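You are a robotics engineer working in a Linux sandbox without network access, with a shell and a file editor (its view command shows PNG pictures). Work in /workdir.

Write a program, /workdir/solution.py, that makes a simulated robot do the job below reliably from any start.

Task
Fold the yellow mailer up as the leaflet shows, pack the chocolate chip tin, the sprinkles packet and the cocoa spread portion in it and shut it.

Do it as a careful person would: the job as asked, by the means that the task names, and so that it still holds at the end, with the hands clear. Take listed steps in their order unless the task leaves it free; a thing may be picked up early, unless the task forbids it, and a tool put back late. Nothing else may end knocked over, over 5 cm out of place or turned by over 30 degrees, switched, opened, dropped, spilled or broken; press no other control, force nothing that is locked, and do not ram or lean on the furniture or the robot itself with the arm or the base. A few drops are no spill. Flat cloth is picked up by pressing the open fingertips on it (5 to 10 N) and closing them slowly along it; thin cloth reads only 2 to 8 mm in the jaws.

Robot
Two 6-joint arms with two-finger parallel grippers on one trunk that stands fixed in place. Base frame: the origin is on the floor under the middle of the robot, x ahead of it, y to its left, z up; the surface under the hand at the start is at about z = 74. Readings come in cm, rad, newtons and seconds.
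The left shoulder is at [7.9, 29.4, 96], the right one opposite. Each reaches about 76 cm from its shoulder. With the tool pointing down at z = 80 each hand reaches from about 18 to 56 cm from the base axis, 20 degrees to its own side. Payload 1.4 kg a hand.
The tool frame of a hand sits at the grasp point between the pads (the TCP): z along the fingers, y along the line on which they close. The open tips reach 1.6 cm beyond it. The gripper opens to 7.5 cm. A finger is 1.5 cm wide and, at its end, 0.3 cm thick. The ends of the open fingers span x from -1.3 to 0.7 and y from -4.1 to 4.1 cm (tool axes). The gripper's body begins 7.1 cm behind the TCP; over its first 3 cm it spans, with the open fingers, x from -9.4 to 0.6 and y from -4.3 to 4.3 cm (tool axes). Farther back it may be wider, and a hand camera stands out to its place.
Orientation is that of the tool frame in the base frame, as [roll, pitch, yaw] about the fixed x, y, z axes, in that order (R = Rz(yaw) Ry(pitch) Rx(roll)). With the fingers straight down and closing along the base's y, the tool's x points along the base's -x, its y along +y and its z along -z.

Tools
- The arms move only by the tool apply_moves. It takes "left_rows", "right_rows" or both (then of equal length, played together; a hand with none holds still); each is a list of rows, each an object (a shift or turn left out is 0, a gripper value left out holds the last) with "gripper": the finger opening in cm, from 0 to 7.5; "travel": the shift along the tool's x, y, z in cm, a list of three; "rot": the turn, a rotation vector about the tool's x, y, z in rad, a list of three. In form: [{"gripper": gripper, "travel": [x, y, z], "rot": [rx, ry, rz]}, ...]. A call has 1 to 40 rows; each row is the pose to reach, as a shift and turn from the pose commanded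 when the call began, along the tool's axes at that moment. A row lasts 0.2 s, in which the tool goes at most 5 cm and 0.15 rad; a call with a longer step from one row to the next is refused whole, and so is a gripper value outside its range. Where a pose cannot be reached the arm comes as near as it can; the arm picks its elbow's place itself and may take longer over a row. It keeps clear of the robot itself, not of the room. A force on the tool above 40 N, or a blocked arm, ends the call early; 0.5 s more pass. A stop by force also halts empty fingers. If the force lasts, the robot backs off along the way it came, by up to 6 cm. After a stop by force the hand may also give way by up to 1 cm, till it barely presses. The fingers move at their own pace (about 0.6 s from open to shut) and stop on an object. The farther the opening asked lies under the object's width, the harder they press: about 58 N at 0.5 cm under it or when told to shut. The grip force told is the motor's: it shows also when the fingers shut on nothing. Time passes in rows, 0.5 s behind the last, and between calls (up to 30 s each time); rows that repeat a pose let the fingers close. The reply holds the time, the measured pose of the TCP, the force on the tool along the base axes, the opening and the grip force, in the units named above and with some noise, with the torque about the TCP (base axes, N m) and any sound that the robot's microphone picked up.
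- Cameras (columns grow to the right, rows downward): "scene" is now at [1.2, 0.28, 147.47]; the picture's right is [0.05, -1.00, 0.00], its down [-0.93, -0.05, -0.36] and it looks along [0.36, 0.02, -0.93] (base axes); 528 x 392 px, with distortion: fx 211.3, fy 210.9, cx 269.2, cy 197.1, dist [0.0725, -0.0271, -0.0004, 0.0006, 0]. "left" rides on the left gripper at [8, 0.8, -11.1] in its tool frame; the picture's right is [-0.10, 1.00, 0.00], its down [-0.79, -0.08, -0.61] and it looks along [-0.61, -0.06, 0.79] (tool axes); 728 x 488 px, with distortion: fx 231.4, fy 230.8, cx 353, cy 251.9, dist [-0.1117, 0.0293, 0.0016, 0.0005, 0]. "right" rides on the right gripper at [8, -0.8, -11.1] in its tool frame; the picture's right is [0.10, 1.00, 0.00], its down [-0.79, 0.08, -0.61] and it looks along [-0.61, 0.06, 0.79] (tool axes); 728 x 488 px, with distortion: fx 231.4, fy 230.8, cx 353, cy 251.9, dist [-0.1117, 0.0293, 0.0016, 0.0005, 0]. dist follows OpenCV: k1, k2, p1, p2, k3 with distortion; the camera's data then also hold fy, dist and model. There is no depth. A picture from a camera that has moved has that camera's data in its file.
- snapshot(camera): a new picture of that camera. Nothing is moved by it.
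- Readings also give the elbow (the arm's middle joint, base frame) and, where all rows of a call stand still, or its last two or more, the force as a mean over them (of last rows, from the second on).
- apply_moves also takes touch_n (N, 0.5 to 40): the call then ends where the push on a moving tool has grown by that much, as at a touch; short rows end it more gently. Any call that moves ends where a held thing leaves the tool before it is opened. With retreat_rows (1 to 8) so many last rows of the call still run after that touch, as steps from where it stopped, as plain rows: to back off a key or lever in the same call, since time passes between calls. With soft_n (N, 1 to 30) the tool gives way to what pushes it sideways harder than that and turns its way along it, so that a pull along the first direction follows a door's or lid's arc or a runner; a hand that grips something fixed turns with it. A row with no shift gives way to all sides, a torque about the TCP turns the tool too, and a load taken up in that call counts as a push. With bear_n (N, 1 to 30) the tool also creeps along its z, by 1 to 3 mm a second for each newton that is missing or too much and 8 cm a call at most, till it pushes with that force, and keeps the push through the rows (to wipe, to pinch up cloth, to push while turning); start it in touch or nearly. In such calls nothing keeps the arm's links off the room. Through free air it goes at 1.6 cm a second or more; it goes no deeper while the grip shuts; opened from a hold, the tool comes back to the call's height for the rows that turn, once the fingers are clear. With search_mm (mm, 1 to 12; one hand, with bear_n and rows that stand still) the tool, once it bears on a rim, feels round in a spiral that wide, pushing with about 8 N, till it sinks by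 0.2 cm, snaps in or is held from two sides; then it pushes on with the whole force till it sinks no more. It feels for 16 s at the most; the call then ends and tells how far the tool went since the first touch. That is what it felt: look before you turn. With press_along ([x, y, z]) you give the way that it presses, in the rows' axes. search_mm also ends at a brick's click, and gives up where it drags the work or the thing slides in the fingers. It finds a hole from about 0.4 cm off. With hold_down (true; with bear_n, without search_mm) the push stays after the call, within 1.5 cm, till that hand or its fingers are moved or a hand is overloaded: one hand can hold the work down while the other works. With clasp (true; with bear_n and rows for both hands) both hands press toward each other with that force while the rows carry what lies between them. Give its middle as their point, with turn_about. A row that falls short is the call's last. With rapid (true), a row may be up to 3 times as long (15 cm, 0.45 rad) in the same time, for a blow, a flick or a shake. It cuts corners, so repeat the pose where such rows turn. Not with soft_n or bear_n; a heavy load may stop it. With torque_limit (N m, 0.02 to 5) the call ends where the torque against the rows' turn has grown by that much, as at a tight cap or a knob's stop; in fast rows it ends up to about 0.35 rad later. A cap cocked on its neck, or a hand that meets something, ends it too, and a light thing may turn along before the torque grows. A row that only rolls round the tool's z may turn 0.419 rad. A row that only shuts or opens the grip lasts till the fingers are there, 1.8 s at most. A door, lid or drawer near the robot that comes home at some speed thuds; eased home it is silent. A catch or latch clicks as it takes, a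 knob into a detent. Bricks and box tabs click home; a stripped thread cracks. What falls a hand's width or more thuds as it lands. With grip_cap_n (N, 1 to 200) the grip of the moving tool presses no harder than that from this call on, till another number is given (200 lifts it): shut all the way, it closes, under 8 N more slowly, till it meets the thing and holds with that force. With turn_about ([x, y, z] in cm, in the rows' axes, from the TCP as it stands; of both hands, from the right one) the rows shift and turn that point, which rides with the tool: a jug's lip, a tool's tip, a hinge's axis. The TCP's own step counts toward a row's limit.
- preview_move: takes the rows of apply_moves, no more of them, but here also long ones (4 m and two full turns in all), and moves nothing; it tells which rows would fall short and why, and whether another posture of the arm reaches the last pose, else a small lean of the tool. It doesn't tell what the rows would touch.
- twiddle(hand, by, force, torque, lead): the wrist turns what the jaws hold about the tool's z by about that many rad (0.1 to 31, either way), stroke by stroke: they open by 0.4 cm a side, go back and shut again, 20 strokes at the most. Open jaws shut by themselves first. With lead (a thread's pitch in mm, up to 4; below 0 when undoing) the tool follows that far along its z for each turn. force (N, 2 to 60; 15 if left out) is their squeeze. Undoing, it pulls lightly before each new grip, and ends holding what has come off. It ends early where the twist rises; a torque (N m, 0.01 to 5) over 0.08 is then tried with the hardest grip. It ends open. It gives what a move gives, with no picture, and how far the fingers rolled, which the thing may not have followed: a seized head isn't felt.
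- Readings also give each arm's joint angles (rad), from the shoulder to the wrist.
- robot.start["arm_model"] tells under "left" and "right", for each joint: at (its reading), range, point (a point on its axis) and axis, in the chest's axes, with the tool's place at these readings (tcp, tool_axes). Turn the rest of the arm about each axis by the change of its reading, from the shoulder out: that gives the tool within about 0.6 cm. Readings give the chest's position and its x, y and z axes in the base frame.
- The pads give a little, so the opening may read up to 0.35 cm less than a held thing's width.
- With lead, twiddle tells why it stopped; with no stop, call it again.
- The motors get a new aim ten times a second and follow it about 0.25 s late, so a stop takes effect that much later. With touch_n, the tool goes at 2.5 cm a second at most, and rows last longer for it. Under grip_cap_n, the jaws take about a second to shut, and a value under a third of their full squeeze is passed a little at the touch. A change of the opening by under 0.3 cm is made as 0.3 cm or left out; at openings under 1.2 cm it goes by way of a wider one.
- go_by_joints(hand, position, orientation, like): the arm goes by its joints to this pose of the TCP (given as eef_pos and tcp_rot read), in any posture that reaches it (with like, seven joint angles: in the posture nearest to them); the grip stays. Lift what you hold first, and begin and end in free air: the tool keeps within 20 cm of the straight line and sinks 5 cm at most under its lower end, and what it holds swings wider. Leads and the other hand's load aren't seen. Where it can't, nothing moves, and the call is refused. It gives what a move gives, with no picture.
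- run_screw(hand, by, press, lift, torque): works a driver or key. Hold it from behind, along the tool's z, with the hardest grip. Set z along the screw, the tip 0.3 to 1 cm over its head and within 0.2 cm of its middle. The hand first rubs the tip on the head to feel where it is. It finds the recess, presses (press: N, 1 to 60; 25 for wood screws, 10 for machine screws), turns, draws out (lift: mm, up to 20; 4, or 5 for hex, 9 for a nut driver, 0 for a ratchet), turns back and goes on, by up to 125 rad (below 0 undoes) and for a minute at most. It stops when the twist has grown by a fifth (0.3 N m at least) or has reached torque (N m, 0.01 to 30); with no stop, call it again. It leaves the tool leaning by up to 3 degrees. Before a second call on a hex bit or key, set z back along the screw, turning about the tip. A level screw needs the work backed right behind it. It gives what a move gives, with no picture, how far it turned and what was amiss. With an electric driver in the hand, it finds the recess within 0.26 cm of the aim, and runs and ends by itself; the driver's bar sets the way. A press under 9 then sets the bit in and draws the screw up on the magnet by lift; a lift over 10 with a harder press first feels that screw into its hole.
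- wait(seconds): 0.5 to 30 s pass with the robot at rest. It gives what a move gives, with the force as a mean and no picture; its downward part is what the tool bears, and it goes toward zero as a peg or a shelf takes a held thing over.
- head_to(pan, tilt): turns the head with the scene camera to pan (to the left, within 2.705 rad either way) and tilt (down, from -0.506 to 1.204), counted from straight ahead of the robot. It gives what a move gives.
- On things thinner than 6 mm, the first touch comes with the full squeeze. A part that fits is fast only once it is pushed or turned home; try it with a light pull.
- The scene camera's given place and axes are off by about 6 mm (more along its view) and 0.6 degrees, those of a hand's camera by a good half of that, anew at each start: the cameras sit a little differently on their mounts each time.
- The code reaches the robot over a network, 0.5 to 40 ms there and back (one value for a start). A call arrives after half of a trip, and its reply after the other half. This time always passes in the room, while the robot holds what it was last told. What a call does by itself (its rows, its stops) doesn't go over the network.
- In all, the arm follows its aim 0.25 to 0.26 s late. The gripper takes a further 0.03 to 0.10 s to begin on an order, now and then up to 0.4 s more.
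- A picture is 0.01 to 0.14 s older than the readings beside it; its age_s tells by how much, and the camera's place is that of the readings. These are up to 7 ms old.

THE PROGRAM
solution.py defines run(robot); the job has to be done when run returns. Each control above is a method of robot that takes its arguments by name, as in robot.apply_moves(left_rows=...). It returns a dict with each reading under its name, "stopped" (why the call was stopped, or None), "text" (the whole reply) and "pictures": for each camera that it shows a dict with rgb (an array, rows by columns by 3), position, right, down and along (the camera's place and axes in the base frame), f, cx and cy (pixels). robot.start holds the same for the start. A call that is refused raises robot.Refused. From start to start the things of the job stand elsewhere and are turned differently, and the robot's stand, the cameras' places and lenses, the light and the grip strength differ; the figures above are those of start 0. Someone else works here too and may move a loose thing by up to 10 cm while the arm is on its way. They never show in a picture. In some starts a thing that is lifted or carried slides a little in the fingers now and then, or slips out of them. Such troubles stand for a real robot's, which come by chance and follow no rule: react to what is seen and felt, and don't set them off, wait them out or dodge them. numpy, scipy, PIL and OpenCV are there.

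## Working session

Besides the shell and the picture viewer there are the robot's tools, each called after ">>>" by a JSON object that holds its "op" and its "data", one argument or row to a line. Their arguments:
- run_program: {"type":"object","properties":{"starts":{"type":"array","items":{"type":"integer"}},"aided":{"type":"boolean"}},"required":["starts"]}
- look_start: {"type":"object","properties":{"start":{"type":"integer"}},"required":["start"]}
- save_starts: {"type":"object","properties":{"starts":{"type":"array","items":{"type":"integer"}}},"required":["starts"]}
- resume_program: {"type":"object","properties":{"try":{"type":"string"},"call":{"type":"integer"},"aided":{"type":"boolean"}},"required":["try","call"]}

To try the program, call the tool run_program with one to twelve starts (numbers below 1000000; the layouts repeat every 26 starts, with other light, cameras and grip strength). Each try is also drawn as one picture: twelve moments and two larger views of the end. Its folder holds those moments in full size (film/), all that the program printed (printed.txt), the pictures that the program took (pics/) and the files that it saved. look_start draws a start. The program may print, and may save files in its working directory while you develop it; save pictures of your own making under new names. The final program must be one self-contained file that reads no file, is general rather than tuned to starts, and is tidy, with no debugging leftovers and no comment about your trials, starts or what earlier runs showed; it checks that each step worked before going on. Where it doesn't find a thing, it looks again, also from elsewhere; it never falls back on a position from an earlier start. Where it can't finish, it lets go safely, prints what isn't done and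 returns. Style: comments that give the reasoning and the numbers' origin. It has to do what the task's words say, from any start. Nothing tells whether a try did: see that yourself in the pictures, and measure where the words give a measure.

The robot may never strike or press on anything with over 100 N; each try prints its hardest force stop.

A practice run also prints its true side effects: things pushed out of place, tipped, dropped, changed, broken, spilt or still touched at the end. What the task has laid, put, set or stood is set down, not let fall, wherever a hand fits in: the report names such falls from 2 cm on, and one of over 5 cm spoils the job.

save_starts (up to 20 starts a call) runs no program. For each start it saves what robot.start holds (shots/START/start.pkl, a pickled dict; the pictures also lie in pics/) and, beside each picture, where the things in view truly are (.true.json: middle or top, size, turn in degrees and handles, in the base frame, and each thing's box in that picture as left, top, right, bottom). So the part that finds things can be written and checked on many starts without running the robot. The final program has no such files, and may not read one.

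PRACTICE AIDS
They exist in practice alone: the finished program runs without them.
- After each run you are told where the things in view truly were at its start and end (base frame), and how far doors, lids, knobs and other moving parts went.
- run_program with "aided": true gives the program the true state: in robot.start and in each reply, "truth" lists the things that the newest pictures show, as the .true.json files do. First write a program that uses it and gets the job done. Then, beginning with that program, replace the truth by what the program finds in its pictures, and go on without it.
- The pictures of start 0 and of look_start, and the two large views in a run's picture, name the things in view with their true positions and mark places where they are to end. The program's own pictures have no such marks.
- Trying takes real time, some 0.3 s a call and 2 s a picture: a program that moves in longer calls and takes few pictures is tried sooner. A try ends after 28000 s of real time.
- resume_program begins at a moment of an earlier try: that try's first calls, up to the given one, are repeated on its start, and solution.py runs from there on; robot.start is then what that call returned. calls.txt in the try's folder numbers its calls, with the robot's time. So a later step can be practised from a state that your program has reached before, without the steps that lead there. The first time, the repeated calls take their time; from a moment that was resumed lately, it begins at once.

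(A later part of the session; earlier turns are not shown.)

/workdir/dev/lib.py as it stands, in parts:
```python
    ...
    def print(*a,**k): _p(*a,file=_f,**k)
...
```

View /workdir/v/a.png

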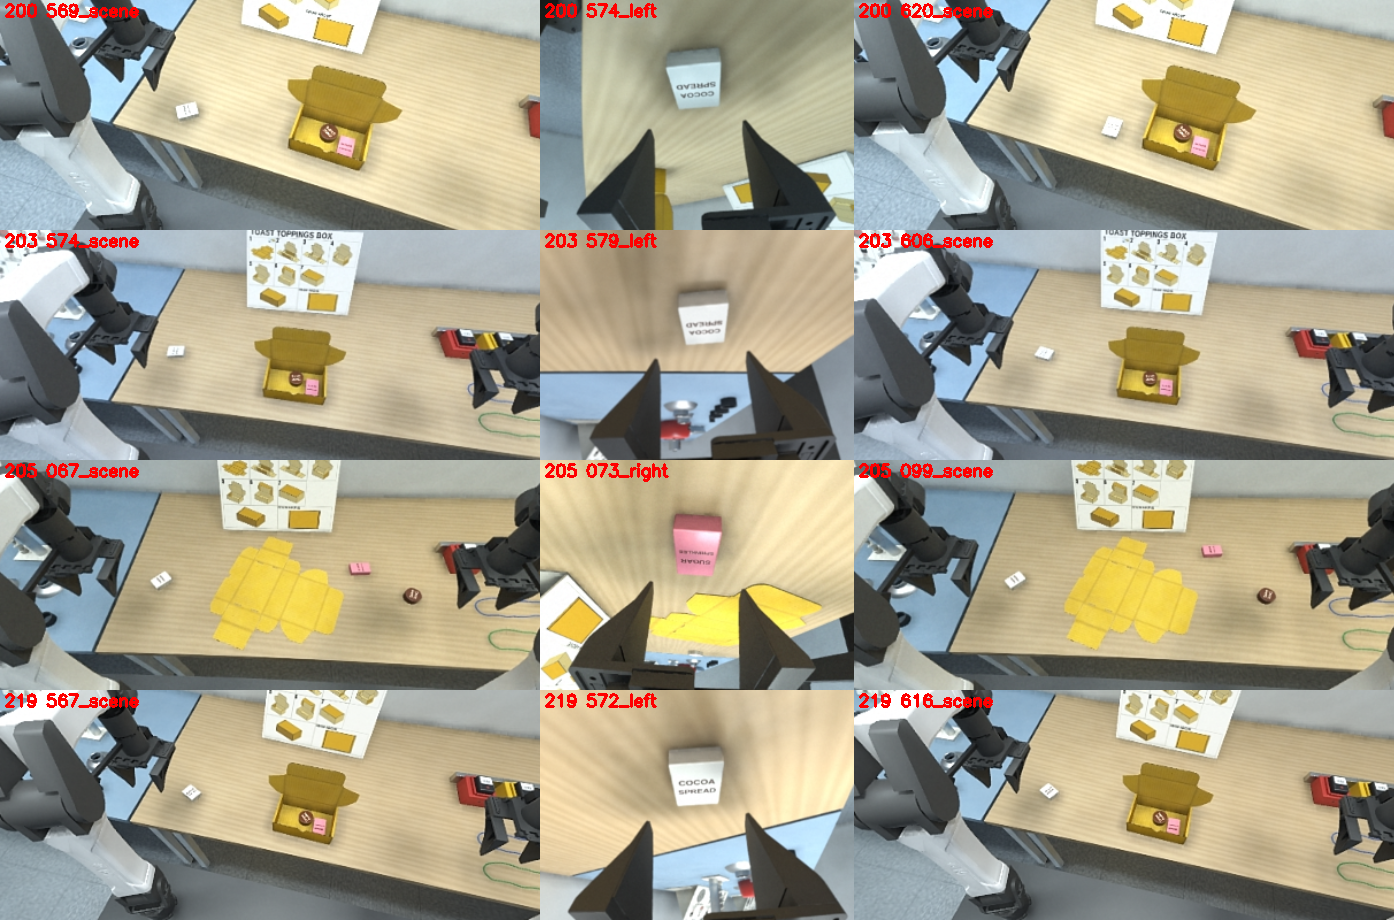

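```bash
cd /workdir && python3 - <<'EOF'
import glob,os
num=lambda p:int(os.path.basename(p).split('_')[0])
for run,a,b in (('087_start204',595,628),('087_start200',574,620),('087_start203',579,606),('087_start205',73,99),('088_start219',572,616)):
    pics=[num(p) for p in sorted(glob.glob(f'runs/{run}/pics/*.png'),key=num) if num(p)>0]
    calls=[l.split() for l in open(f'runs/{run}/calls.txt')]
    snaps=[i for i,c in enumerate(calls) if c[3]=='snapshot']
    i,j=snaps[pics.index(a)],snaps[pics.index(b)]
    print(run,len(pics),len(snaps),' '.join(f"{calls[k][3][0]}{float(calls[k][1])-float(calls[k-1][1]):.1f}" for k in range(i,j+1) if calls[k][3][0]!='p'))
EOF
cmp solution.py runs/089_start225/solution.py && echo "solution.py is the file that was tried"; grep -n "^import\|^from" solution.py; grep -nic "truth\|pickle\|np.load\|imread\|imwrite" solution.py; grep -ni "start [0-9]\|run 0\|trial\|debug\|todo" solution.py; awk 'length>120' solution.py | wc -l; grep -n "def play" -A28 src/c_motion.py | head -50
```

```text
087_start204 120 120 s0.0 a2.1 a0.9 a3.5 a1.4 a1.1 a2.9 s0.0 s0.1 a2.7 a1.9 a1.2 a0.9 a0.9 a1.3 a1.5 a1.8 a6.0 s0.0
087_start200 129 129 s0.0 a2.1 a1.0 a3.5 a1.3 a1.1 a5.0 a1.5 a0.9 a0.9 a1.0 a0.9 a1.3 a1.5 a1.2 a1.1 a1.5 a1.3 a1.8 a3.3 g0.7 a1.7 g0.7 a1.3 s0.0
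087_start203 129 129 s0.0 a2.1 a3.5 a1.3 a1.2 a2.6 a1.2 a1.6 a1.3 a1.7 a4.1 g0.8 a1.8 g0.7 a1.3 s0.1
087_start205 126 126 s0.1 a2.1 a5.7 a1.4 a1.1 a1.3 a2.0 a2.1 a1.7 g0.7 a6.6 g0.7 a1.3 s0.1
088_start219 123 123 s0.0 a2.2 a0.9 a3.6 a1.3 a1.4 a1.6 a0.9 a0.9 a0.9 a0.9 a1.3 a1.6 a1.2 a1.3 a1.5 a1.3 a1.9 a3.5 g0.8 a1.7 g0.8 a1.3 s0.1
solution.py is the file that was tried
1:import cmath
2:import math
3:import re
4:from contextlib import suppress
5:from functools import partial
7:import cv2
8:import numpy as np
9:from scipy.ndimage import map_coordinates
10:from scipy.spatial.transform import Rotation
0
0
156:    def play(self, rows, jaws, options):
157-        """Send commanded poses, split so that no row and no call is too long."""
158-        fine, source, last = {hand: [] for hand in rows}, [], dict(self.command)
159-        for index, poses in enumerate(zip(*rows.values())):
160-            steps = {hand: (p - last[hand][0], logr(last[hand][1].T @ rot))
161-                     for hand, (p, rot) in zip(rows, poses)}
162-            count = max(int(max(np.linalg.norm(d) / 4.8, np.linalg.norm(w) / 0.145)) + 1
163-                        for d, w in steps.values())
164-            source += [index] * count
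165-            for hand, (d, w) in steps.items():
166-                p, rot = last[hand]
167-                fine[hand] += [(p + d * t, rot @ rotv(w * t)) for t in np.arange(1, count + 1) / count]
168-                last[hand] = fine[hand][-1]
169-        total, done = len(next(iter(fine.values()))), 0
170-        while done < total:
171-            # A call's turn is a rotation vector, which must stay short of half a turn.
172-            count = min(40, total - done)
173-            while any(np.linalg.norm(logr(self.command[hand][1].T @ rot)) > 2.5
174-                      for hand in fine for _, rot in fine[hand][done:done + count]):
175-                count -= 1
176-            call = {}
177-            for hand in fine:
178-                p0, rot0 = self.command[hand]
179-                call[hand + '_rows'] = [
180-                    {'travel': ((p - p0) @ rot0).tolist(), 'rot': logr(rot0.T @ rot).tolist(),
181-                     **({'gripper': float(np.clip(jaws[hand][index], SHUT, OPEN))} if hand in jaws else {})}
182-                    for (p, rot), index in zip(fine[hand][done:done + count], source[done:])]
183-            self.send(call, {hand: poses[done:done + count] for hand, poses in fine.items()}, options)
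184-            done += count
```

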